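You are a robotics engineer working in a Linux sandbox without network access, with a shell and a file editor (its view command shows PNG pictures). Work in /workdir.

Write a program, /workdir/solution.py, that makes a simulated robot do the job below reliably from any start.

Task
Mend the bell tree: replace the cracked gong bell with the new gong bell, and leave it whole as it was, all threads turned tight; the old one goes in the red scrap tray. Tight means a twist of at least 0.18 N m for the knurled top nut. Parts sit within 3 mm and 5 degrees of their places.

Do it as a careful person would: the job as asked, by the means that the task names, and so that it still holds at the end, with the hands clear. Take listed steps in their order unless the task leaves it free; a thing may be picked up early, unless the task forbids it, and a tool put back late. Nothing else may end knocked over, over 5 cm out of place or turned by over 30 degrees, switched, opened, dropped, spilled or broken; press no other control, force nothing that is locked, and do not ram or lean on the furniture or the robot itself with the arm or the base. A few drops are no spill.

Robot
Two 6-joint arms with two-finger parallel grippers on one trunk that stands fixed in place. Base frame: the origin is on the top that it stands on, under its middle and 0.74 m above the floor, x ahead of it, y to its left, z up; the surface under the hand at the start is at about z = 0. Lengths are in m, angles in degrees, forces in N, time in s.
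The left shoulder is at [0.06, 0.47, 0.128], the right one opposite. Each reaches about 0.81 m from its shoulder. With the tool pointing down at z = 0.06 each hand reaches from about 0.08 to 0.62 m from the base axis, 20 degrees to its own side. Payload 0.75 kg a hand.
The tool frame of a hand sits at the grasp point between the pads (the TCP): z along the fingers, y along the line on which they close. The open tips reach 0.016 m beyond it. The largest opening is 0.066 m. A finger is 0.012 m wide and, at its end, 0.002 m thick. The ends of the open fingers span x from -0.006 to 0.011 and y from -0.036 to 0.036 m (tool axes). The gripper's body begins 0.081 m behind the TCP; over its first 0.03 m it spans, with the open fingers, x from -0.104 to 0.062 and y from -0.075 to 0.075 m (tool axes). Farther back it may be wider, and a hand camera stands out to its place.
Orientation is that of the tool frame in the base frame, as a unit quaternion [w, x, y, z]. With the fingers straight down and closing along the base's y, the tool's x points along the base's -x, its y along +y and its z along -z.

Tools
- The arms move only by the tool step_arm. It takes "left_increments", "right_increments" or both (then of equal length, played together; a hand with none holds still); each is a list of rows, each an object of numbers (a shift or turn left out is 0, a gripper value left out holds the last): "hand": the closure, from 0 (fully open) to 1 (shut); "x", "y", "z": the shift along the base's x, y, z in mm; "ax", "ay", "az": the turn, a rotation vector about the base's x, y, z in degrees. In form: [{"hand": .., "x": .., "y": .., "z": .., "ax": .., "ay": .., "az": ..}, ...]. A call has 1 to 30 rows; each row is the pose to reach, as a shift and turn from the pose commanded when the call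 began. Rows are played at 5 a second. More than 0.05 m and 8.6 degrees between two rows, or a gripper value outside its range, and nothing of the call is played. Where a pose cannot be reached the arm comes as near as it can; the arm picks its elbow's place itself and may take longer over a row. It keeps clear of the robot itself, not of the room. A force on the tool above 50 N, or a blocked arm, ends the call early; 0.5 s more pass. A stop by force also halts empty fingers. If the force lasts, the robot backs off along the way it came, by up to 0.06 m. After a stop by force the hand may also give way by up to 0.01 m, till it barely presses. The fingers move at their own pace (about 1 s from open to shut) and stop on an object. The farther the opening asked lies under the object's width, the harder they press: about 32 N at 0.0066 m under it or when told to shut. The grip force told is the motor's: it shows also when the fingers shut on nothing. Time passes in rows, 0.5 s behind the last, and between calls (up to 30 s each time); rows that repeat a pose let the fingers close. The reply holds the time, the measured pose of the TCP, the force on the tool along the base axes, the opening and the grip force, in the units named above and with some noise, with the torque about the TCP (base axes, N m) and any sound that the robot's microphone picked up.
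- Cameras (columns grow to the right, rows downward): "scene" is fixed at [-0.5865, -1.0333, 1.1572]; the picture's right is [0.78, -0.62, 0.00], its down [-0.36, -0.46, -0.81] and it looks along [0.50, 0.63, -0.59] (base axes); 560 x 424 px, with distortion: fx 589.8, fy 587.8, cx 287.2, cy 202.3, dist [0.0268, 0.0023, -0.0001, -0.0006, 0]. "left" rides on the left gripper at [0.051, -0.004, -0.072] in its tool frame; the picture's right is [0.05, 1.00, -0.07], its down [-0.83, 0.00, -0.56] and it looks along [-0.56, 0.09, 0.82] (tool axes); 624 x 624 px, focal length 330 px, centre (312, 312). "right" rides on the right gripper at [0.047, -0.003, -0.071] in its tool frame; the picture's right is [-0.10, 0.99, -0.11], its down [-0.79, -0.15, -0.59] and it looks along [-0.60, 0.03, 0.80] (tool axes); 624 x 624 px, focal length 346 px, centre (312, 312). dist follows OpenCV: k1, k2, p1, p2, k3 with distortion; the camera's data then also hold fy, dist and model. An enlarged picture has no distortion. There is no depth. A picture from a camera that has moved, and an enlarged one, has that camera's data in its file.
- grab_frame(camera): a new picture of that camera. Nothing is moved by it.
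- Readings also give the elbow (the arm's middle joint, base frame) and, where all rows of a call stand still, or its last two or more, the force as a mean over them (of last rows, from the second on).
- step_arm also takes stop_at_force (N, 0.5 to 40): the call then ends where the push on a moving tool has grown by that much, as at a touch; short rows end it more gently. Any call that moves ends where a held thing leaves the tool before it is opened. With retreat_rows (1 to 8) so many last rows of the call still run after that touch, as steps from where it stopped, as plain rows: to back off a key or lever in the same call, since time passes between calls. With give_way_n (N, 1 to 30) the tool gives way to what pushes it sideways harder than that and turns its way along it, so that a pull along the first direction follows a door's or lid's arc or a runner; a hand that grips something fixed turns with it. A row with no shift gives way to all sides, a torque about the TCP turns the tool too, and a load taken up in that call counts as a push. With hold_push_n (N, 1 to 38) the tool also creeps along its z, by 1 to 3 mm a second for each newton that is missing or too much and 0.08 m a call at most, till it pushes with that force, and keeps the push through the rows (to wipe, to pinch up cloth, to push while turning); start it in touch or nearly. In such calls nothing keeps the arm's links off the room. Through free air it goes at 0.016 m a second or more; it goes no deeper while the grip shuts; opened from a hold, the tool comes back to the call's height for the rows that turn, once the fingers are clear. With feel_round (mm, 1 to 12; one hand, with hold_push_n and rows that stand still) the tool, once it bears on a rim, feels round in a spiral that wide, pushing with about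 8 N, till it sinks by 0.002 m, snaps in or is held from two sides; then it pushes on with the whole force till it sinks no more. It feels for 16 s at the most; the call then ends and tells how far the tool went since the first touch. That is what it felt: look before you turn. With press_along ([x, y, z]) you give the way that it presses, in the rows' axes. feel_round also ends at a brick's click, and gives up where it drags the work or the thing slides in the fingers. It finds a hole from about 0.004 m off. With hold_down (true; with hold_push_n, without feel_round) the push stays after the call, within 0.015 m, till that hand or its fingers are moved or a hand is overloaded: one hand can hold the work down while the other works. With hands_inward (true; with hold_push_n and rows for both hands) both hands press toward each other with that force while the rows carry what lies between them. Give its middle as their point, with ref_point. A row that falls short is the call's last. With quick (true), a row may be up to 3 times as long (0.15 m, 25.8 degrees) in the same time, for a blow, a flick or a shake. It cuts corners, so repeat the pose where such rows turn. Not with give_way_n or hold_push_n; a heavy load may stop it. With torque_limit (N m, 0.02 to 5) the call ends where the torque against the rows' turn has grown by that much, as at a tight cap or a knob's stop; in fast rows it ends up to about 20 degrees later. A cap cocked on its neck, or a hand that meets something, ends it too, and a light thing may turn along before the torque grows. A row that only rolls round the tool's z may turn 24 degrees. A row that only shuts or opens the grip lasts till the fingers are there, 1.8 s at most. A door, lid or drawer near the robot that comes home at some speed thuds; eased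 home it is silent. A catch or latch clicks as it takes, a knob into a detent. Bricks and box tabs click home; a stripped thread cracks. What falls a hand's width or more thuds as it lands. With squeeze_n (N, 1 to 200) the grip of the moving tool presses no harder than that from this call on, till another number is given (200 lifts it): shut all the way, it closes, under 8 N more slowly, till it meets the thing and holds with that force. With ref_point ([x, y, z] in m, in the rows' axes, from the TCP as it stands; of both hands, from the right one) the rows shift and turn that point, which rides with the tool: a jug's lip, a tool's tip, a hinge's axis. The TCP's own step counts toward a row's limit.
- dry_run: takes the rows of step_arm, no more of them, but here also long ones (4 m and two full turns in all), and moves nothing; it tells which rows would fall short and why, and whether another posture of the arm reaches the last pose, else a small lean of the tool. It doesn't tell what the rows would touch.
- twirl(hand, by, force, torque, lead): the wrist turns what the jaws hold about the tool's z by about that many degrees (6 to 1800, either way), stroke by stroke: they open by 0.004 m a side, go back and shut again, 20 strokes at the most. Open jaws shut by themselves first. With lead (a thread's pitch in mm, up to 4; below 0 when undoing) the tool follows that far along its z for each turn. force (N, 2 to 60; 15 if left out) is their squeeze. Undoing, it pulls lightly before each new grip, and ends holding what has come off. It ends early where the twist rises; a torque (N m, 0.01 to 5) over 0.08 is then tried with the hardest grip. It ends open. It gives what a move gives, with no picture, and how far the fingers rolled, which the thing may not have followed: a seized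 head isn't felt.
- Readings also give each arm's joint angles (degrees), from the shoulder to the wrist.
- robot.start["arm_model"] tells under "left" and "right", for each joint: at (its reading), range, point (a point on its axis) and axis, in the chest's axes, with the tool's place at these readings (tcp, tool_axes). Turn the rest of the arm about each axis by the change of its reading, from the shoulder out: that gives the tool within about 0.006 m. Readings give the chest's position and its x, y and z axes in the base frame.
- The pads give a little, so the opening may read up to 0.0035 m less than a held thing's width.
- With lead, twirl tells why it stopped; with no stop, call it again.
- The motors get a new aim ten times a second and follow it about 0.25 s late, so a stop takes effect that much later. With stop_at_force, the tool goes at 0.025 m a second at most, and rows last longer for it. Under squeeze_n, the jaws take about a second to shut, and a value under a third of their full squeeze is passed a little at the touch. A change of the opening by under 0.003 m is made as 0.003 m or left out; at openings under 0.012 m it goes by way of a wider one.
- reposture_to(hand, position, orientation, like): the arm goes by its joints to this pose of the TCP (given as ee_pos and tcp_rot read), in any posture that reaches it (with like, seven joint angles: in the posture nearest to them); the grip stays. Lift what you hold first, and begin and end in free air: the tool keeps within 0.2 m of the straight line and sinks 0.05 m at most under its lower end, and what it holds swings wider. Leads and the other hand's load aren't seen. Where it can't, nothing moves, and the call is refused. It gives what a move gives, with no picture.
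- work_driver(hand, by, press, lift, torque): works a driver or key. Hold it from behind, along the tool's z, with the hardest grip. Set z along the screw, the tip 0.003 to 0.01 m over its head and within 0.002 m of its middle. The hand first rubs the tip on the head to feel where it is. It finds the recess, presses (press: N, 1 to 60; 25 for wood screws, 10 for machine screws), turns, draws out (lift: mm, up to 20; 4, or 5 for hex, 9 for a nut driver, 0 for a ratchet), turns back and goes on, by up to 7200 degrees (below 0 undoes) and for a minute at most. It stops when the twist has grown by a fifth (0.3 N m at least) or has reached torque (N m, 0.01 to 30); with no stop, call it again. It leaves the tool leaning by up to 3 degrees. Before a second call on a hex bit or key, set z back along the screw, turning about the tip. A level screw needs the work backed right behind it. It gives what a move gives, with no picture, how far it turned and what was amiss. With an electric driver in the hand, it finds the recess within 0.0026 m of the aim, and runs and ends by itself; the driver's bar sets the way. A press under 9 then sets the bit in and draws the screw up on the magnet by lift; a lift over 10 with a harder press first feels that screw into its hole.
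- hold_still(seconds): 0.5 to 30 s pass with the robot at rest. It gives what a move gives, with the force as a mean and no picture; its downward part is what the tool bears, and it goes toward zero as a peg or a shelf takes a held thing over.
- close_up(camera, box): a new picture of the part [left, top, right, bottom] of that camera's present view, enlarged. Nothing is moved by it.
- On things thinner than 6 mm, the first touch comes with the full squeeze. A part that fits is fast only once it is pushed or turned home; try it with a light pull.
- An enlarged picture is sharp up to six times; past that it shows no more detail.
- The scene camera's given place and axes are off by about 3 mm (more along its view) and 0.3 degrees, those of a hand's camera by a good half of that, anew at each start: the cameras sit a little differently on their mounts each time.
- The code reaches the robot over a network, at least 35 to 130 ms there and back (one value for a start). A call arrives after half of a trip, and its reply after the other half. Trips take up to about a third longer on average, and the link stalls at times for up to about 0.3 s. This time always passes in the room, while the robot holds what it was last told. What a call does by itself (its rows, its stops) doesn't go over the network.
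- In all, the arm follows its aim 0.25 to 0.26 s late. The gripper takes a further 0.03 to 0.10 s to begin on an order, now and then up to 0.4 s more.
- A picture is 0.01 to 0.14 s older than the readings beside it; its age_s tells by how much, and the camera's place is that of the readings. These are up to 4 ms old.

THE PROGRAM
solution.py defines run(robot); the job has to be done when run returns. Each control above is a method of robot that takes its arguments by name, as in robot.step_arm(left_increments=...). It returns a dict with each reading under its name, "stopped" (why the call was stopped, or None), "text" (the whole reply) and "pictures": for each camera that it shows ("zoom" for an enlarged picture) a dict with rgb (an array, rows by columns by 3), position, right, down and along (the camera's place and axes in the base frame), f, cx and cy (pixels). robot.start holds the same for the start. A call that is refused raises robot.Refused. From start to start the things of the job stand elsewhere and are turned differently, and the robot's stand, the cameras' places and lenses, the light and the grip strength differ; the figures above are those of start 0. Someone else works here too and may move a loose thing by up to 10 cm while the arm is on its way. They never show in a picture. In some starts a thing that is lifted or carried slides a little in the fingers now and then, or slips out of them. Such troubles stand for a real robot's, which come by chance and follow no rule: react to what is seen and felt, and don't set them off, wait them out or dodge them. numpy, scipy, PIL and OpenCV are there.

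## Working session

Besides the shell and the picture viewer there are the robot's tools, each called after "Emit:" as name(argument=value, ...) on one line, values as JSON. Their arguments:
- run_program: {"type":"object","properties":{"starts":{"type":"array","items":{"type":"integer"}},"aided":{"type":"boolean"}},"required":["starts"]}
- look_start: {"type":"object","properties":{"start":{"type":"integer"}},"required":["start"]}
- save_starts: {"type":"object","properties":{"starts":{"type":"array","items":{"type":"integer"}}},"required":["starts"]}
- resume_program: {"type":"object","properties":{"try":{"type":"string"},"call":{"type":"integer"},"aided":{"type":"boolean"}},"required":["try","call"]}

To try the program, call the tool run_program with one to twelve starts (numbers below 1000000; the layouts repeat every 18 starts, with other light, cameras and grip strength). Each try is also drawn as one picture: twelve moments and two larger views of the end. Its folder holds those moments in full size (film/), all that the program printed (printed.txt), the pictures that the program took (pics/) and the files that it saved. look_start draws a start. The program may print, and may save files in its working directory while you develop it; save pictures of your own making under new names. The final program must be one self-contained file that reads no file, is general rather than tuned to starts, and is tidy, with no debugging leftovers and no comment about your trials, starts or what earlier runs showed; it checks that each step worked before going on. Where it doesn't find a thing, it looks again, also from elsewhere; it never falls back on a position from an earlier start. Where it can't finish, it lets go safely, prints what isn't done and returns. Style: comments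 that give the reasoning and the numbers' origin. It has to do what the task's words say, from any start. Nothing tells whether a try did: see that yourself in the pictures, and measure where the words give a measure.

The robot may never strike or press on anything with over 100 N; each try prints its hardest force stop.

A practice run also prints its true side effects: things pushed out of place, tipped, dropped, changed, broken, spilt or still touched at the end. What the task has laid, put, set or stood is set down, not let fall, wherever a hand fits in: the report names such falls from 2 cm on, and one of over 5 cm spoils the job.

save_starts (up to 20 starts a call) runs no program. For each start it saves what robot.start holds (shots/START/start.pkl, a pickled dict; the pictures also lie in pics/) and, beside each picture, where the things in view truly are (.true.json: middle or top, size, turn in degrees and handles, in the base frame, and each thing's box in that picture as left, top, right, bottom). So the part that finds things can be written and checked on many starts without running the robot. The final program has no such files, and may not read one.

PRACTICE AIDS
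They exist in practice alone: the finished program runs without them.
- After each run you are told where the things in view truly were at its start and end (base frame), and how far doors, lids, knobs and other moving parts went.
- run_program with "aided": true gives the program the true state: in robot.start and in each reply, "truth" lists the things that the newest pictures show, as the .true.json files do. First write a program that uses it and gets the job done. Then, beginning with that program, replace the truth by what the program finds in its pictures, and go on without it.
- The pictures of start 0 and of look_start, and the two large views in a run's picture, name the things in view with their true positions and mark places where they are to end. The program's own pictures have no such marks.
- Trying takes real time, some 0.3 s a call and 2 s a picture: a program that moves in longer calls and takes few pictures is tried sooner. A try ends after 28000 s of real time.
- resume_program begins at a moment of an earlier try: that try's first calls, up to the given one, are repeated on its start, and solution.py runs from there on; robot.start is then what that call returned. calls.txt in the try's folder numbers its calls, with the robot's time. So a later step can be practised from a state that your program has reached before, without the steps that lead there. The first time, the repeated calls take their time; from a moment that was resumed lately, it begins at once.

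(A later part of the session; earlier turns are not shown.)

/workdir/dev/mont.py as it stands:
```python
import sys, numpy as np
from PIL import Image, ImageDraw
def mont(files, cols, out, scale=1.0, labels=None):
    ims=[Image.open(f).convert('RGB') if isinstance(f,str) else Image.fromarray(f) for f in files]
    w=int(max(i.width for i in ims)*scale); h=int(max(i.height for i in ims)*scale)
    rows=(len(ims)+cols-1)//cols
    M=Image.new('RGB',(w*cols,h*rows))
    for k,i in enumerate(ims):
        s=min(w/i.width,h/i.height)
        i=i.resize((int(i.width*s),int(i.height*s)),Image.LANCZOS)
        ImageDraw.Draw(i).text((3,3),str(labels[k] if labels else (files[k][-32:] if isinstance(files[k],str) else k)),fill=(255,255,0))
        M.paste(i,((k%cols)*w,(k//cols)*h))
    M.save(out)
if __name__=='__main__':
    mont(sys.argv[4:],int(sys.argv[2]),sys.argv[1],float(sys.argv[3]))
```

View /tmp/m1.png

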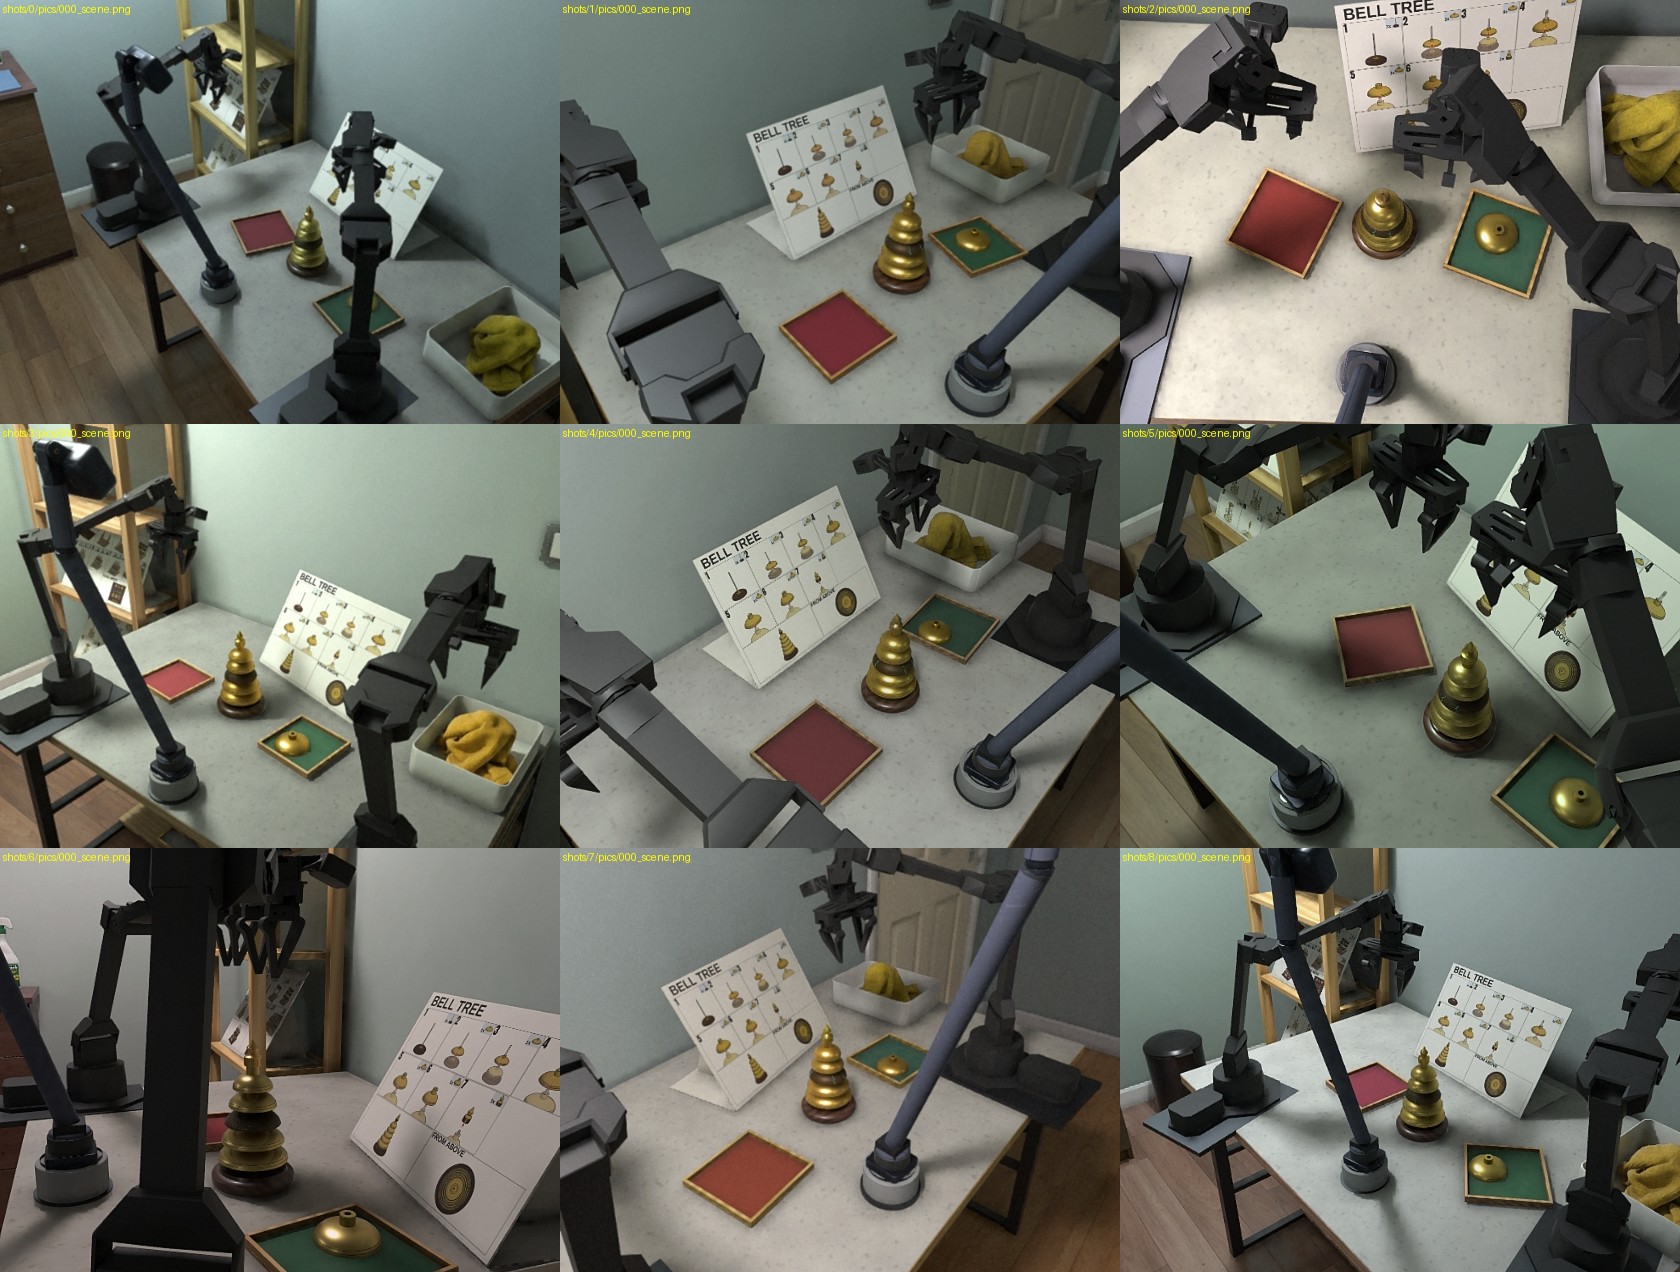

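View /tmp/m2.png

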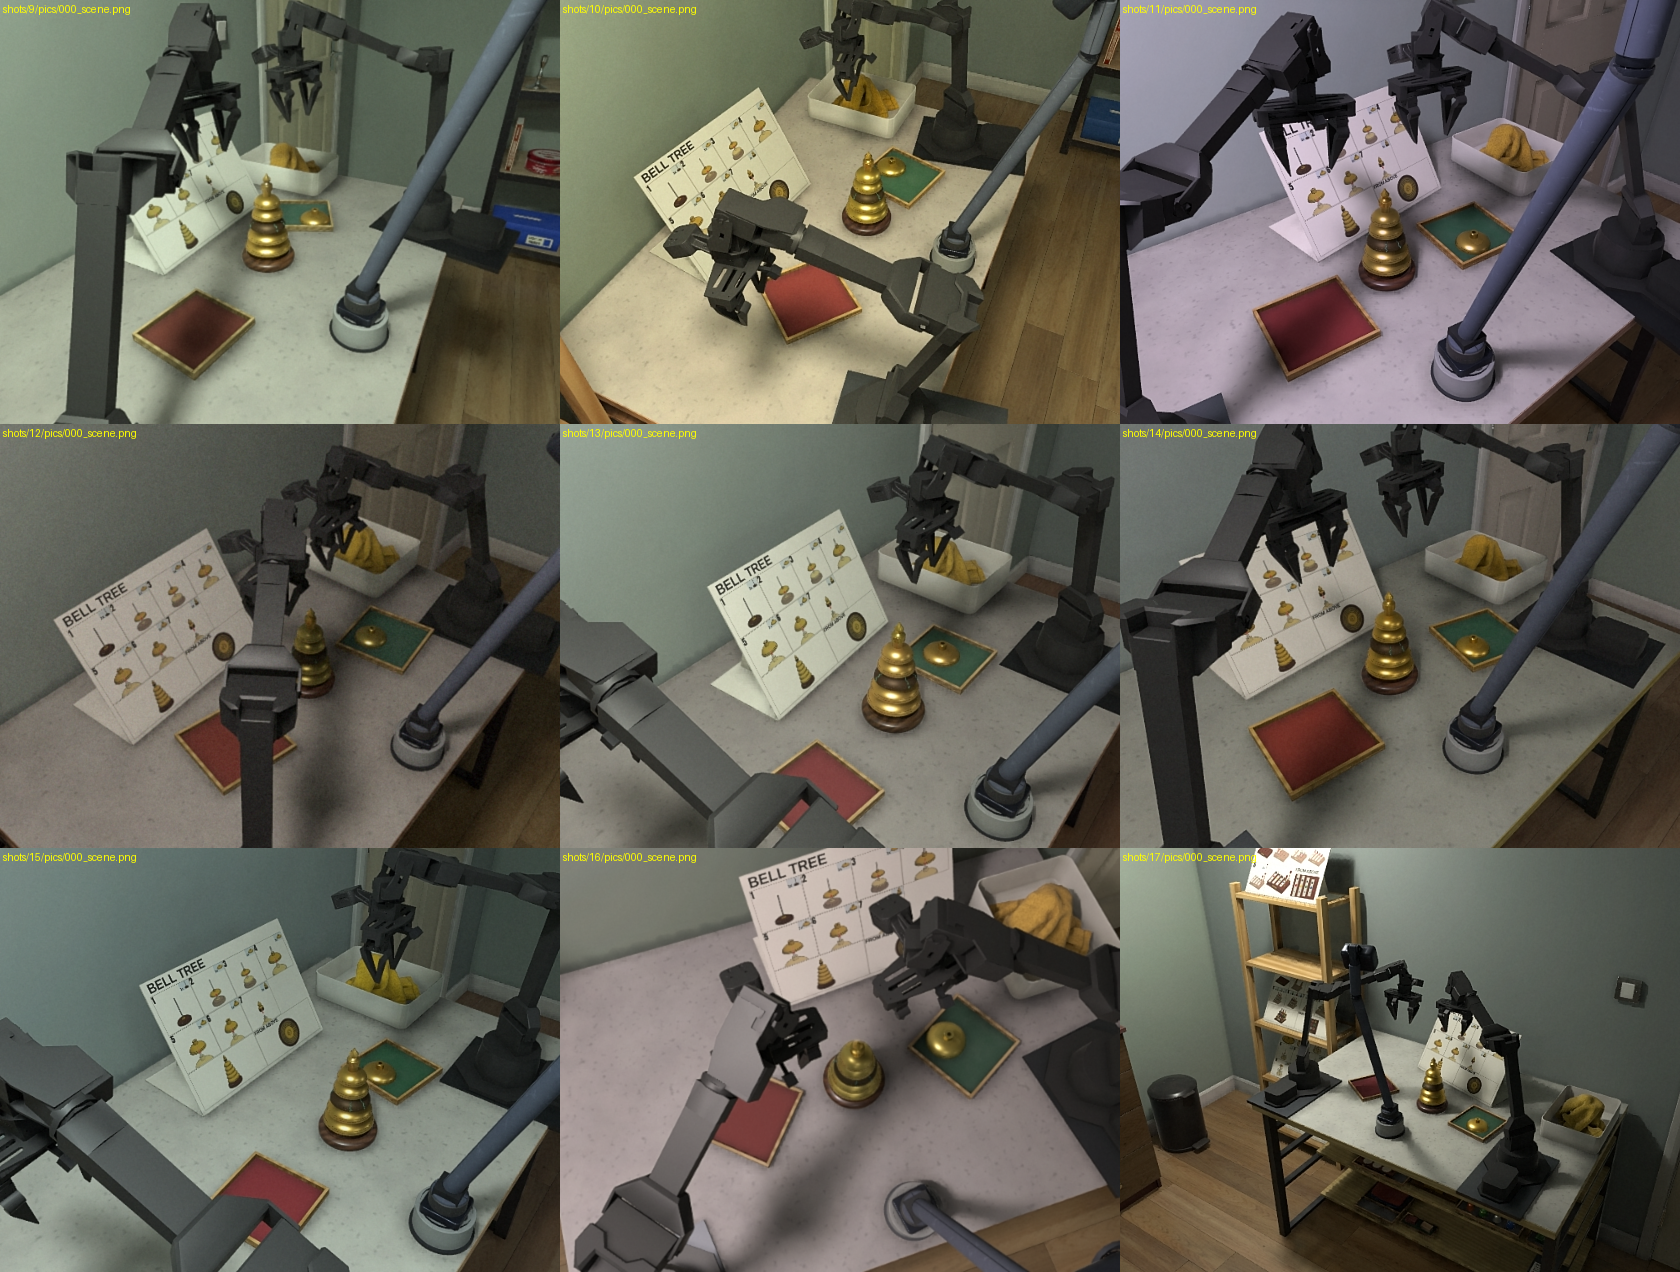

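```bash
cd /workdir && cat > solution.py <<'E'
import numpy as np
def proj(p,X):
    d=np.array(X)-p['position']
    z=d@p['along']
    return p['cx']+p['f']*(d@p['right'])/z, p['cy']+p['f']*(d@p['down'])/z, z
def run(robot):
    s=robot.start
    T={o['name']:o for o in s['truth']} if isinstance(s['truth'],list) else None
    print(s['truth'])
    p=s['pictures']['scene']
    for n,r in [('bell tree foot',0.13),('knurled top nut',0.045),('new gong bell',0.055),('cracked gong bell',0.06),('leaflet',0.2)]:
        u,v,z=proj(p,T[n]['centre']); h=r*p['f']/z
        o=robot.close_up(camera='scene',box=[max(0,int(u-h)),max(0,int(v-h)),min(560,int(u+h)),min(424,int(v+h))])
        print(o['text'], {k:(v if k!='rgb' else v.shape) for k,v in o['pictures']['zoom'].items()}, list(o.keys()))
    o=robot.step_arm(right_increments=[{'z':10},{'z':20},{'z':20},{'z':20}])
    print(o['text']); print({k:v for k,v in o.items() if k not in('pictures','text')}); print(o['pictures'].keys())
    o=robot.dry_run(right_increments=[{'z':10},{'z':200},{'z':500}])
    print(o['text']); print({k:v for k,v in o.items() if k not in('pictures','text')})
    o=robot.hold_still(seconds=1)
    print(o['text']); print({k:v for k,v in o.items() if k not in('pictures','text')})
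    o=robot.grab_frame(camera='right')
    print(o['text']); print({k:v for k,v in o.items() if k not in('pictures','text')})
E
```

```text
(no output)
```

Emit:
run_program(starts=[6], aided=true)

```text
start 6: the program ran to its end; ended at 4 s after 9 calls; force stops 0; side effects: none; picture: runs/002_start6/film.png
truly, at the start (base frame, m): bell tree foot middle [0.256, -0.055, 0.092], turned -81.0 degrees; largest gong bell middle [0.256, -0.055, 0.052], turned -81.0 degrees; large gong bell middle [0.256, -0.055, 0.079], turned -81.0 degrees; new gong bell middle [0.306, -0.264, 0.02], turned -81.0 degrees; small gong bell middle [0.256, -0.055, 0.133], turned -81.0 degrees; smallest gong bell middle [0.256, -0.055, 0.16], turned -81.0 degrees; knurled top nut middle [0.256, -0.055, 0.196], turned -81.0 degrees; cracked gong bell middle [0.256, -0.055, 0.106], turned -81.0 degrees; red scrap tray top [0.257, 0.164, 0.003], turned -94.0 degrees; red scrap tray middle [0.257, 0.164, 0.005], turned -94.0 degrees; spares tray middle [0.287, -0.298, 0.005], turned -79.0 degrees; leaflet middle [0.547, -0.165, 0.13], turned -96.0 degrees
truly, at the end (base frame, m): bell tree foot middle [0.256, -0.055, 0.092], turned -81.0 degrees; largest gong bell middle [0.256, -0.055, 0.052], turned -81.0 degrees; large gong bell middle [0.256, -0.055, 0.079], turned -81.0 degrees; new gong bell middle [0.306, -0.264, 0.02], turned -81.0 degrees; small gong bell middle [0.256, -0.055, 0.133], turned -81.0 degrees; smallest gong bell middle [0.256, -0.055, 0.16], turned -81.0 degrees; knurled top nut middle [0.256, -0.055, 0.196], turned -81.0 degrees; cracked gong bell middle [0.256, -0.055, 0.106], turned -81.0 degrees; red scrap tray top [0.257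, 0.164, 0.003], turned -94.0 degrees; red scrap tray middle [0.257, 0.164, 0.005], turned -94.0 degrees; leaflet middle [0.547, -0.165, 0.13], turned -96.0 degrees; spares tray middle [0.287, -0.298, 0.005], turned -79.0 degrees
81.0, 'tilt': 0, 'foot_top_z': [0.177, 0.215]}, {'name': 'cracked gong bell', 'centre': [0.256, -0.055, 0.106], 'size': [0.083, 0.083, 0.034], 'yaw': -81.0, 'tilt': 0, 'foot_top_z': [0.089, 0.123]}, {'name': 'red scrap tray', 'top': [0.257, 0.164, 0.003], 'size': [0.159, 0.159], 'yaw': -94.0}, {'name': 'red scrap tray', 'centre': [0.257, 0.164, 0.005], 'size': [0.173, 0.173, 0.015], 'yaw': -94.0, 'tilt': 0, 'foot_top_z': [-0.002, 0.013]}, {'name': 'leaflet', 'centre': [0.547, -0.165, 0.13], 'size': [0.42, 0.193, 0.265], 'yaw': -96.0, 'tilt': 0, 'foot_top_z': [-0.002, 0.263]}, {'name': 'spares tray', 'centre': [0.287, -0.298, 0.005], 'size': [0.173, 0.173, 0.015], 'yaw': -79.0, 'tilt': 0, 'foot_top_z': [-0.002, 0.013]}]}
taken
{'stopped': None, 'taken': '', 'truth': [{'name': 'bell tree foot', 'centre': [0.256, -0.055, 0.092], 'size': [0.125, 0.125, 0.189], 'yaw': -81.0, 'tilt': 0, 'foot_top_z': [-0.002, 0.187]}, {'name': 'largest gong bell', 'centre': [0.256, -0.055, 0.052], 'size': [0.106, 0.106, 0.034], 'yaw': -81.0, 'tilt': 0, 'foot_top_z': [0.035, 0.069]}, {'name': 'large gong bell', 'centre': [0.256, -0.055, 0.079], 'size': [0.094, 0.094, 0.034], 'yaw': -81.0, 'tilt': 0, 'foot_top_z': [0.062, 0.096]}, {'name': 'new gong bell', 'centre': [0.306, -0.264, 0.02], 'size': [0.083, 0.083, 0.034], 'yaw': -81.0, 'tilt': 0, 'foot_top_z': [0.003, 0.037]}, {'name': 'small gong bell', 'centre': [0.256, -0.055, 0.133], 'size': [0.071, 0.071, 0.034], 'yaw': -81.0, 'tilt': 0, 'foot_top_z': [0.116, 0.15]}, {'name': 'smallest gong bell', 'centre': [0.256, -0.055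, 0.16], 'size': [0.06, 0.06, 0.034], 'yaw': -81.0, 'tilt': 0, 'foot_top_z': [0.143, 0.177]}, {'name': 'knurled top nut', 'centre': [0.256, -0.055, 0.196], 'size': [0.025, 0.025, 0.038], 'yaw': -81.0, 'tilt': 0, 'foot_top_z': [0.177, 0.215]}, {'name': 'cracked gong bell', 'centre': [0.256, -0.055, 0.106], 'size': [0.083, 0.083, 0.034], 'yaw': -81.0, 'tilt': 0, 'foot_top_z': [0.089, 0.123]}, {'name': 'red scrap tray', 'top': [0.257, 0.164, 0.003], 'size': [0.159, 0.159], 'yaw': -94.0}, {'name': 'red scrap tray', 'centre': [0.257, 0.164, 0.005], 'size': [0.173, 0.173, 0.015], 'yaw': -94.0, 'tilt': 0, 'foot_top_z': [-0.002, 0.013]}, {'name': 'leaflet', 'centre': [0.547, -0.165, 0.13], 'size': [0.42, 0.193, 0.265], 'yaw': -96.0, 'tilt': 0, 'foot_top_z': [-0.002, 0.263]}, {'name': 'spares tray', 'centre': [0.287, -0.298, 0.005], 'size': [0.173, 0.173, 0.015], 'yaw': -79.0, 'tilt': 0, 'foot_top_z': [-0.002, 0.013]}]}
```

```bash
cd /workdir && ls -R runs/002_start6; sed "s/'truth': \[.*//" runs/002_start6/printed.txt | cut -c1-900 | tail -n +2; cat runs/002_start6/calls.txt
```

```text
runs/002_start6:
calls.txt
film
film.png
pics
printed.txt
solution.py

runs/002_start6/film:
00_0s.png
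01_0s.png
02_0s.png
03_0s.png
04_0s.png
05_0s.png
06_4s.png
07_4s.png
08_4s.png
09_4s.png
10_4s.png
11_4s.png

runs/002_start6/pics:
000_left.json
000_left.png
000_right.json
000_right.png
000_scene.json
000_scene.png
001_zoom.json
001_zoom.png
002_zoom.json
002_zoom.png
003_zoom.json
003_zoom.png
004_zoom.json
004_zoom.png
005_zoom.json
005_zoom.png
009_right.json
009_right.png
2.40 times; it has an f, cx and cy of its own {'position': array([ 0.0021, -0.827 ,  0.3615]), 'right': array([ 0.9443, -0.329 ,  0.    ]), 'down': array([-0.0696, -0.1998, -0.9774]), 'along': array([ 0.3215,  0.923 , -0.2116]), 'f': 1373.8, 'cx': 303.0, 'cy': 63.4, 'age_s': 0.045, 'rgb': (420, 560, 3)} ['stopped', 'text', '2.40 times; it has an f, cx and cy of its own', 'truth', 'pictures']
6.77 times; it has an f, cx and cy of its own {'position': array([ 0.0021, -0.827 ,  0.3615]), 'right': array([ 0.9443, -0.329 ,  0.    ]), 'down': array([-0.0696, -0.1998, -0.9774]), 'along': array([ 0.3215,  0.923 , -0.2116]), 'f': 3876.0, 'cx': 348.9, 'cy': 260.2, 'age_s': 0.028, 'rgb': (420, 560, 3)} ['stopped', 'text', '6.77 times; it has an f, cx and cy of its own', 'truth', 'pictures']
4.57 times; it has an f, cx and cy of its own {'position': array([ 0.0021, -0.827 ,  0.3615]), 'right': array([ 0.9443, -0.329 ,  0.    ]), 'down': array([-0.0696, -0.1998, -0.9774]), 'along': array([ 0.3215,  0.923 , -0.2116]), 'f': 2619.7, 'cx': -105.1, 'cy': -547.4, 'age_s': 0.034, 'rgb': (420, 560, 3)} ['stopped', 'text', '4.57 times; it has an f, cx and cy of its own', 'truth', 'pictures']
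5.18 times; it has an f, cx and cy of its own {'position': array([ 0.0021, -0.827 ,  0.3615]), 'right': array([ 0.9443, -0.329 ,  0.    ]), 'down': array([-0.0696, -0.1998, -0.9774]), 'along': array([ 0.3215,  0.923 , -0.2116]), 'f': 2966.6, 'cx': 330.0, 'cy': -60.1, 'age_s': 0.051, 'rgb': (420, 560, 3)} ['stopped', 'text', '5.18 times; it has an f, cx and cy of its own', 'truth', 'pictures']
1.53 times; it has an f, cx and cy of its own {'position': array([ 0.0021, -0.827 ,  0.3615]), 'right': array([ 0.9443, -0.329 ,  0.    ]), 'down': array([-0.0696, -0.1998, -0.9774]), 'along': array([ 0.3215,  0.923 , -0.2116]), 'f': 874.8, 'cx': 105.3, 'cy': 151.8, 'age_s': 0.023, 'rgb': (420, 560, 3)} ['stopped', 'text', '1.53 times; it has an f, cx and cy of its own', 'truth', 'pictures']
clock: 2.1
left_ee_pos: [0.2759, 0.0847, 0.3235]
left_tcp_rot: [-0.003, 0.002, 1.0, 0.007]
left_ft_force: [4.7, -8.0, 6.2]
left_mean force: [4.46, -8.03, 7.08]
left_wrist_torque: [0.18, 0.05, 0.02]
left_gripper_width: 0.0659
left_grip_force: 0.0
left_joint angles: [60.7, 26.3, 0.0, 33.1, 0.0, 121.5, 60.4]
left_elbow: [0.1509, 0.3071, 0.3709]
right_ee_pos: [0.2625, -0.1196, 0.3457]
right_tcp_rot: [-0.004, -0.003, 1.0, -0.006]
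right_ft_force: [-5.3, -7.4, -7.3]
right_mean force: [-5.01, -8.46, -7.88]
right_wrist_torque: [0.11, -0.15, -0.03]
right_gripper_width: 0.0659
right_grip_force: 0.2
right_joint angles: [60.0, 17.6, 0.0, 42.5, 0.1, 120.7, 59.7]
right_elbow: [0.1341, -0.342, 0.3961]
right joints allow a turn about the tool's z of: [110.0, -230.0]
chest position: [-0.0, -0.0002, 0.1279]
chest axes: [[1.0, 0.0, 0.0], [0.0, 1.0, 0.0], [0.0, 0.0, 1.0]]
{'stopped': None, 'clock': 2.1, 'left_ee_pos': [0.2759, 0.0847, 0.3235], 'left_tcp_rot': [-0.003, 0.002, 1.0, 0.007], 'left_ft_force': [4.7, -8.0, 6.2], 'left_mean force': [4.46, -8.03, 7.08], 'left_wrist_torque': [0.18, 0.05, 0.02], 'left_gripper_width': 0.0659, 'left_grip_force': 0.0, 'left_joint angles': [60.7, 26.3, 0.0, 33.1, 0.0, 121.5, 60.4], 'left_elbow': [0.1509, 0.3071, 0.3709], 'right_ee_pos': [0.2625, -0.1196, 0.3457], 'right_tcp_rot': [-0.004, -0.003, 1.0, -0.006], 'right_ft_force': [-5.3, -7.4, -7.3], 'right_mean force': [-5.01, -8.46, -7.88], 'right_wrist_torque': [0.11, -0.15, -0.03], 'right_gripper_width': 0.0659, 'right_grip_force': 0.2, 'right_joint angles': [60.0, 17.6, 0.0, 42.5, 0.1, 120.7, 59.7], 'right_elbow': [0.1341, -0.342, 0.3961], "right joints allow a turn about the tool's z of": [110.0, -230.0], 'chest position': [-0.0, -0.0002, 0.1279], 'chest axes': [[1.0
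dict_keys([])
right hand would fall short: row 2, 3 (row 2: joint 5 at its end (1 is at the shoulder); short by 0.186 m and 0.0 degrees; no clear posture reaches the last pose from here)
{'stopped': None, 'right hand would fall short': 'row 2, 3 (row 2: joint 5 at its end (1 is at the shoulder); short by 0.186 m and 0.0 degrees; no clear posture reaches the last pose from here)', 
clock: 3.9
left_ee_pos: [0.2759, 0.0847, 0.3235]
left_tcp_rot: [-0.003, 0.002, 1.0, 0.007]
left_ft_force: [5.1, -7.5, 7.2]
left_mean force: [4.59, -8.32, 6.78]
left_wrist_torque: [0.22, 0.07, 0.03]
left_gripper_width: 0.0659
left_grip_force: 0.0
left_joint angles: [60.7, 26.3, 0.0, 33.1, 0.0, 121.5, 60.4]
left_elbow: [0.1509, 0.3071, 0.3709]
right_ee_pos: [0.2625, -0.1196, 0.3457]
right_tcp_rot: [-0.004, -0.003, 1.0, -0.006]
right_ft_force: [-4.7, -8.1, -7.0]
right_mean force: [-4.37, -7.11, -7.11]
right_wrist_torque: [0.13, -0.15, -0.04]
right_gripper_width: 0.0659
right_grip_force: 0.1
right_joint angles: [60.0, 17.6, 0.0, 42.5, 0.1, 120.7, 59.7]
right_elbow: [0.1341, -0.342, 0.3961]
chest position: [-0.0, -0.0002, 0.1279]
chest axes: [[1.0, 0.0, 0.0], [0.0, 1.0, 0.0], [0.0, 0.0, 1.0]]
{'stopped': None, 'clock': 3.9, 'left_ee_pos': [0.2759, 0.0847, 0.3235], 'left_tcp_rot': [-0.003, 0.002, 1.0, 0.007], 'left_ft_force': [5.1, -7.5, 7.2], 'left_mean force': [4.59, -8.32, 6.78], 'left_wrist_torque': [0.22, 0.07, 0.03], 'left_gripper_width': 0.0659, 'left_grip_force': 0.0, 'left_joint angles': [60.7, 26.3, 0.0, 33.1, 0.0, 121.5, 60.4], 'left_elbow': [0.1509, 0.3071, 0.3709], 'right_ee_pos': [0.2625, -0.1196, 0.3457], 'right_tcp_rot': [-0.004, -0.003, 1.0, -0.006], 'right_ft_force': [-4.7, -8.1, -7.0], 'right_mean force': [-4.37, -7.11, -7.11], 'right_wrist_torque': [0.13, -0.15, -0.04], 'right_gripper_width':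 0.0659, 'right_grip_force': 0.1, 'right_joint angles': [60.0, 17.6, 0.0, 42.5, 0.1, 120.7, 59.7], 'right_elbow': [0.1341, -0.342, 0.3961], 'chest position': [-0.0, -0.0002, 0.1279], 'chest axes': [[1.0, 0.0, 0.0], [0.0, 1.0, 0.0], [0.0, 0.0, 1.0]], 
taken
{'stopped': None, 'taken': '', 
1 0.1 s close_up
2 0.2 s close_up
3 0.4 s close_up
4 0.5 s close_up
5 0.7 s close_up
6 2.1 s step_arm
7 2.2 s dry_run
8 3.9 s hold_still
9 4.0 s grab_frame
```

```bash
cd /workdir && python3 dev/mont.py /tmp/m1.png 3 1.0 runs/002_start6/pics/00[1-5]_zoom.png runs/002_start6/pics/009_right.png
```

```text
(no output)
```

View /tmp/m1.png

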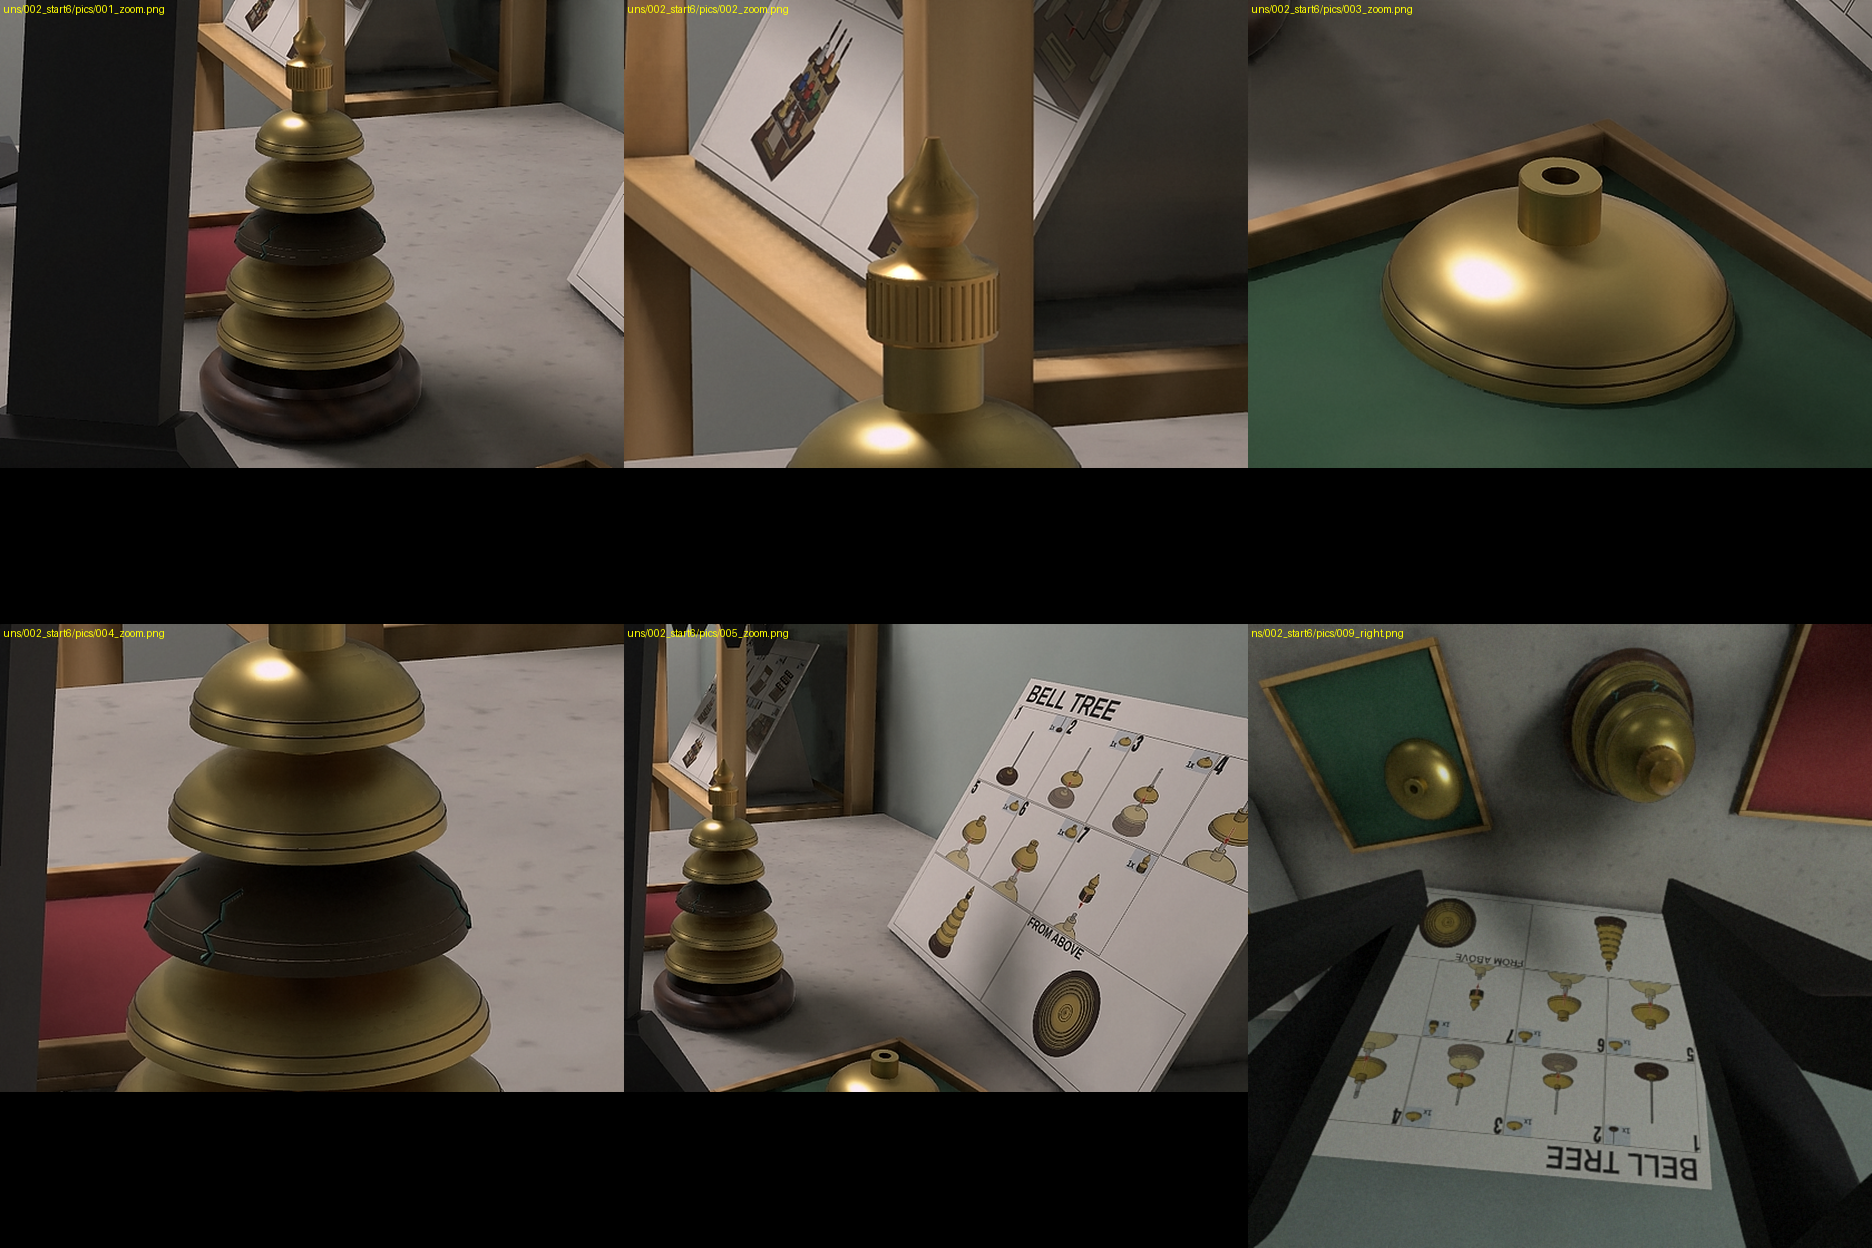

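```bash
cd /workdir && cat > dev/kin.py <<'E'
import numpy as np, pickle
from scipy.spatial.transform import Rotation as Rot
class Kin:
    def __init__(s, start, side):
        m=start['arm_model'][side]
        s.idx=[0,1,3,4,5,6]
        s.at=np.radians(m['at'])[s.idx]; s.rng=np.radians(m['range'])[s.idx]
        s.c=np.array(start['chest position'])
        s.P=np.array(m['point'])[s.idx]+s.c; A=np.array(m['axis'])[s.idx]; s.A=A/np.linalg.norm(A,axis=1)[:,None]
        s.tcp=np.array(m['tcp'])+s.c; s.R0=Rot.from_matrix(np.array(m['tool_axes']).T).as_matrix()
    def fk(s,q,full=False):
        R=np.eye(3); t=np.zeros(3); Ps=[];As=[]
        for i in range(6):
            Ps.append(R@s.P[i]+t); As.append(R@s.A[i])
            Ri=Rot.from_rotvec(s.A[i]*(q[i]-s.at[i])).as_matrix()
            t=R@(s.P[i]-Ri@s.P[i])+t; R=R@Ri
        p=R@s.tcp+t; R=R@s.R0
        if full: return p,R,np.array(Ps),np.array(As)
        return p,R
    def jac(s,q):
        p,R,P,A=s.fk(q,True)
        return np.vstack([np.cross(A,p-P).T,A.T])
    def ik(s,p,R,q0=None):
        q=s.at.copy() if q0 is None else q0.copy()
        for it in range(100):
            p1,R1,P,A=s.fk(q,True)
            e=np.r_[p-p1,0.2*Rot.from_matrix(R@R1.T).as_rotvec()]
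            if np.linalg.norm(e)<1e-5: break
            J=np.vstack([np.cross(A,p1-P).T,0.2*A.T])
            dq=np.linalg.solve(J.T@J+1e-5*np.eye(6),J.T@e)
            dq*=min(1,0.3/np.abs(dq).max())
            q=np.clip(q+dq,s.rng[:,0],s.rng[:,1])
        return q,np.linalg.norm(e)
def toolR(az,tilt,roll=0):
    D=np.diag([-1.,1,-1])
    return Rot.from_euler('z',az,degrees=True).as_matrix()@Rot.from_euler('y',-tilt,degrees=True).as_matrix()@D@Rot.from_euler('z',roll,degrees=True).as_matrix()
if __name__=='__main__':
    d=pickle.load(open('shots/0/start.pkl','rb'))
    k=Kin(d,'right')
    for tilt in [0,5,10,20,30,45,60]:
        out=[]
        for z in [0.03,0.12,0.19,0.2,0.21,0.22,0.24,0.26,0.30]:
            best=None;q=None;lo=None
            for r in np.arange(0.1,0.8,0.005):
                p=np.array([0.06+r*np.cos(1.0),-0.47+r*np.sin(1.0),z])
                q,e=k.ik(p,toolR(np.degrees(1.0),tilt))
                if e<1e-4: best=(round(r,3),int(np.degrees(q[2])),int(np.degrees(q[4]))); lo=lo or r
                elif best: break
            out.append(f'{z}:{lo:.2f}-{best[0]}({best[1]},{best[2]})')
        print(tilt,*out)
E
python3 dev/kin.py; python3 -c "
import json,numpy as np
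for s in range(18):
    T={}
    for c in ['scene','right','left']:
        for o in json.load(open(f'shots/{s}/pics/000_{c}.true.json'))['things']: T.setdefault(o['name'],o)
    t=np.array(T['bell tree foot']['centre'][:2]); n=np.array(T['new gong bell']['centre'][:2]); r=np.array(T.get('red scrap tray',{'top':[0,0,0]})['top'][:2])
    L=np.array([.06,.47]);R=np.array([.06,-.47]); N=np.linalg.norm
    print(s,t,'tree L %.3f R %.3f  new R %.3f  tray L %.3f R %.3f'%(N(t-L),N(t-R),N(n-R),N(r-L),N(r-R)), 'leaflet',T['leaflet']['centre'][:2],T['leaflet']['yaw'])
"
```

```text
0 0.03:0.10-0.595(20,94) 0.12:0.10-0.57(25,101) 0.19:0.10-0.545(18,112) 0.2:0.10-0.54(18,112) 0.21:0.10-0.535(18,114) 0.22:0.10-0.53(17,115) 0.24:0.10-0.515(24,114) 0.26:0.10-0.505(19,119) 0.3:0.10-0.475(21,122)
5 0.03:0.10-0.61(25,87) 0.12:0.10-0.59(21,98) 0.19:0.10-0.56(23,104) 0.2:0.10-0.555(24,105) 0.21:0.10-0.55(23,106) 0.22:0.10-0.545(23,107) 0.24:0.10-0.535(20,111) 0.26:0.10-0.52(24,111) 0.3:0.10-0.495(18,119)
10 0.03:0.10-0.63(21,84) 0.12:0.10-0.61(15,96) 0.19:0.10-0.58(21,100) 0.2:0.10-0.575(21,101) 0.21:0.10-0.57(21,102) 0.22:0.10-0.565(20,103) 0.24:0.10-0.555(17,107) 0.26:0.10-0.54(22,107) 0.3:0.10-0.515(14,115)
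20 0.03:0.10-0.665(21,73) 0.12:0.10-0.645(20,82) 0.19:0.10-0.62(14,92) 0.2:0.10-0.615(16,92) 0.21:0.10-0.61(16,93) 0.22:0.10-0.605(16,94) 0.24:0.10-0.59(24,93) 0.26:0.10-0.58(21,96) 0.3:0.10-0.555(16,103)
30 0.03:0.10-0.7(17,63) 0.12:0.10-0.68(22,70) 0.19:0.10-0.655(22,77) 0.2:0.10-0.65(23,77) 0.21:0.10-0.645(24,78) 0.22:0.10-0.64(24,79) 0.24:0.10-0.63(24,81) 0.26:0.10-0.62(22,84) 0.3:0.10-0.595(21,89)
45 0.03:0.20-0.74(26,41) 0.12:0.10-0.73(20,52) 0.19:0.10-0.71(20,60) 0.2:0.10-0.705(22,59) 0.21:0.10-0.7(24,60) 0.22:0.10-0.7(14,65) 0.24:0.10-0.69(19,65) 0.26:0.10-0.68(19,67) 0.3:0.10-0.655(24,69)
60 0.03:0.25-0.315(164,-47) 0.12:0.15-0.77(20,34) 0.19:0.11-0.755(19,41) 0.2:0.11-0.75(23,40) 0.21:0.10-0.75(17,44) 0.22:0.10-0.745(21,43) 0.24:0.10-0.74(15,48) 0.26:0.10-0.73(21,47) 0.3:0.10-0.71(24,50)
0 [ 0.26  -0.071] tree L 0.577 R 0.446  new R 0.281  tray L 0.397 R 0.619 leaflet [0.581, -0.012] -94.0
1 [ 0.294 -0.103] tree L 0.619 R 0.435  new R 0.261  tray L 0.401 R 0.614 leaflet [0.583, -0.148] -87.0
2 [0.274 0.007] tree L 0.510 R 0.523  new R 0.349  tray L 0.336 R 0.698 leaflet [0.571, -0.09] -74.0Traceback (most recent call last):
  File "<string>", line 9, in <module>
    print(s,t,'tree L %.3f R %.3f  new R %.3f  tray L %.3f R %.3f'%(N(t-L),N(t-R),N(n-R),N(r-L),N(r-R)), 'leaflet',T['leaflet']['centre'][:2],T['leaflet']['yaw'])
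                                                                                                                   ~^^^^^^^^^^^
KeyError: 'leaflet'
```

Emit:
save_starts(starts=[18,20,21,29,36,38,39,47,56,57,1000,1001,1002,1003,5004,5005,77776,99998])

```text
shots/18: start.pkl, pics/000_scene.true.json, pics/000_right.true.json, pics/000_left.true.json
shots/20: start.pkl, pics/000_scene.true.json, pics/000_right.true.json, pics/000_left.true.json
shots/21: start.pkl, pics/000_scene.true.json, pics/000_right.true.json, pics/000_left.true.json
shots/29: start.pkl, pics/000_scene.true.json, pics/000_right.true.json, pics/000_left.true.json
shots/36: start.pkl, pics/000_scene.true.json, pics/000_right.true.json, pics/000_left.true.json
shots/38: start.pkl, pics/000_scene.true.json, pics/000_right.true.json, pics/000_left.true.json
shots/39: start.pkl, pics/000_scene.true.json, pics/000_right.true.json, pics/000_left.true.json
shots/47: start.pkl, pics/000_scene.true.json, pics/000_right.true.json, pics/000_left.true.json
shots/56: start.pkl, pics/000_scene.true.json, pics/000_right.true.json, pics/000_left.true.json
shots/57: start.pkl, pics/000_scene.true.json, pics/000_right.true.json, pics/000_left.true.json
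shots/1000: start.pkl, pics/000_scene.true.json, pics/000_right.true.json, pics/000_left.true.json
shots/1001: start.pkl, pics/000_scene.true.json, pics/000_right.true.json, pics/000_left.true.json
shots/1002: start.pkl, pics/000_scene.true.json, pics/000_right.true.json, pics/000_left.true.json
shots/1003: start.pkl, pics/000_scene.true.json, pics/000_right.true.json, pics/000_left.true.json
shots/5004: start.pkl, pics/000_scene.true.json, pics/000_right.true.json, pics/000_left.true.json
shots/5005: start.pkl, pics/000_scene.true.json, pics/000_right.true.json, pics/000_left.true.json
shots/77776: start.pkl, pics/000_scene.true.json, pics/000_right.true.json, pics/000_left.true.json
shots/99998: start.pkl, pics/000_scene.true.json, pics/000_right.true.json, pics/000_left.true.json
```

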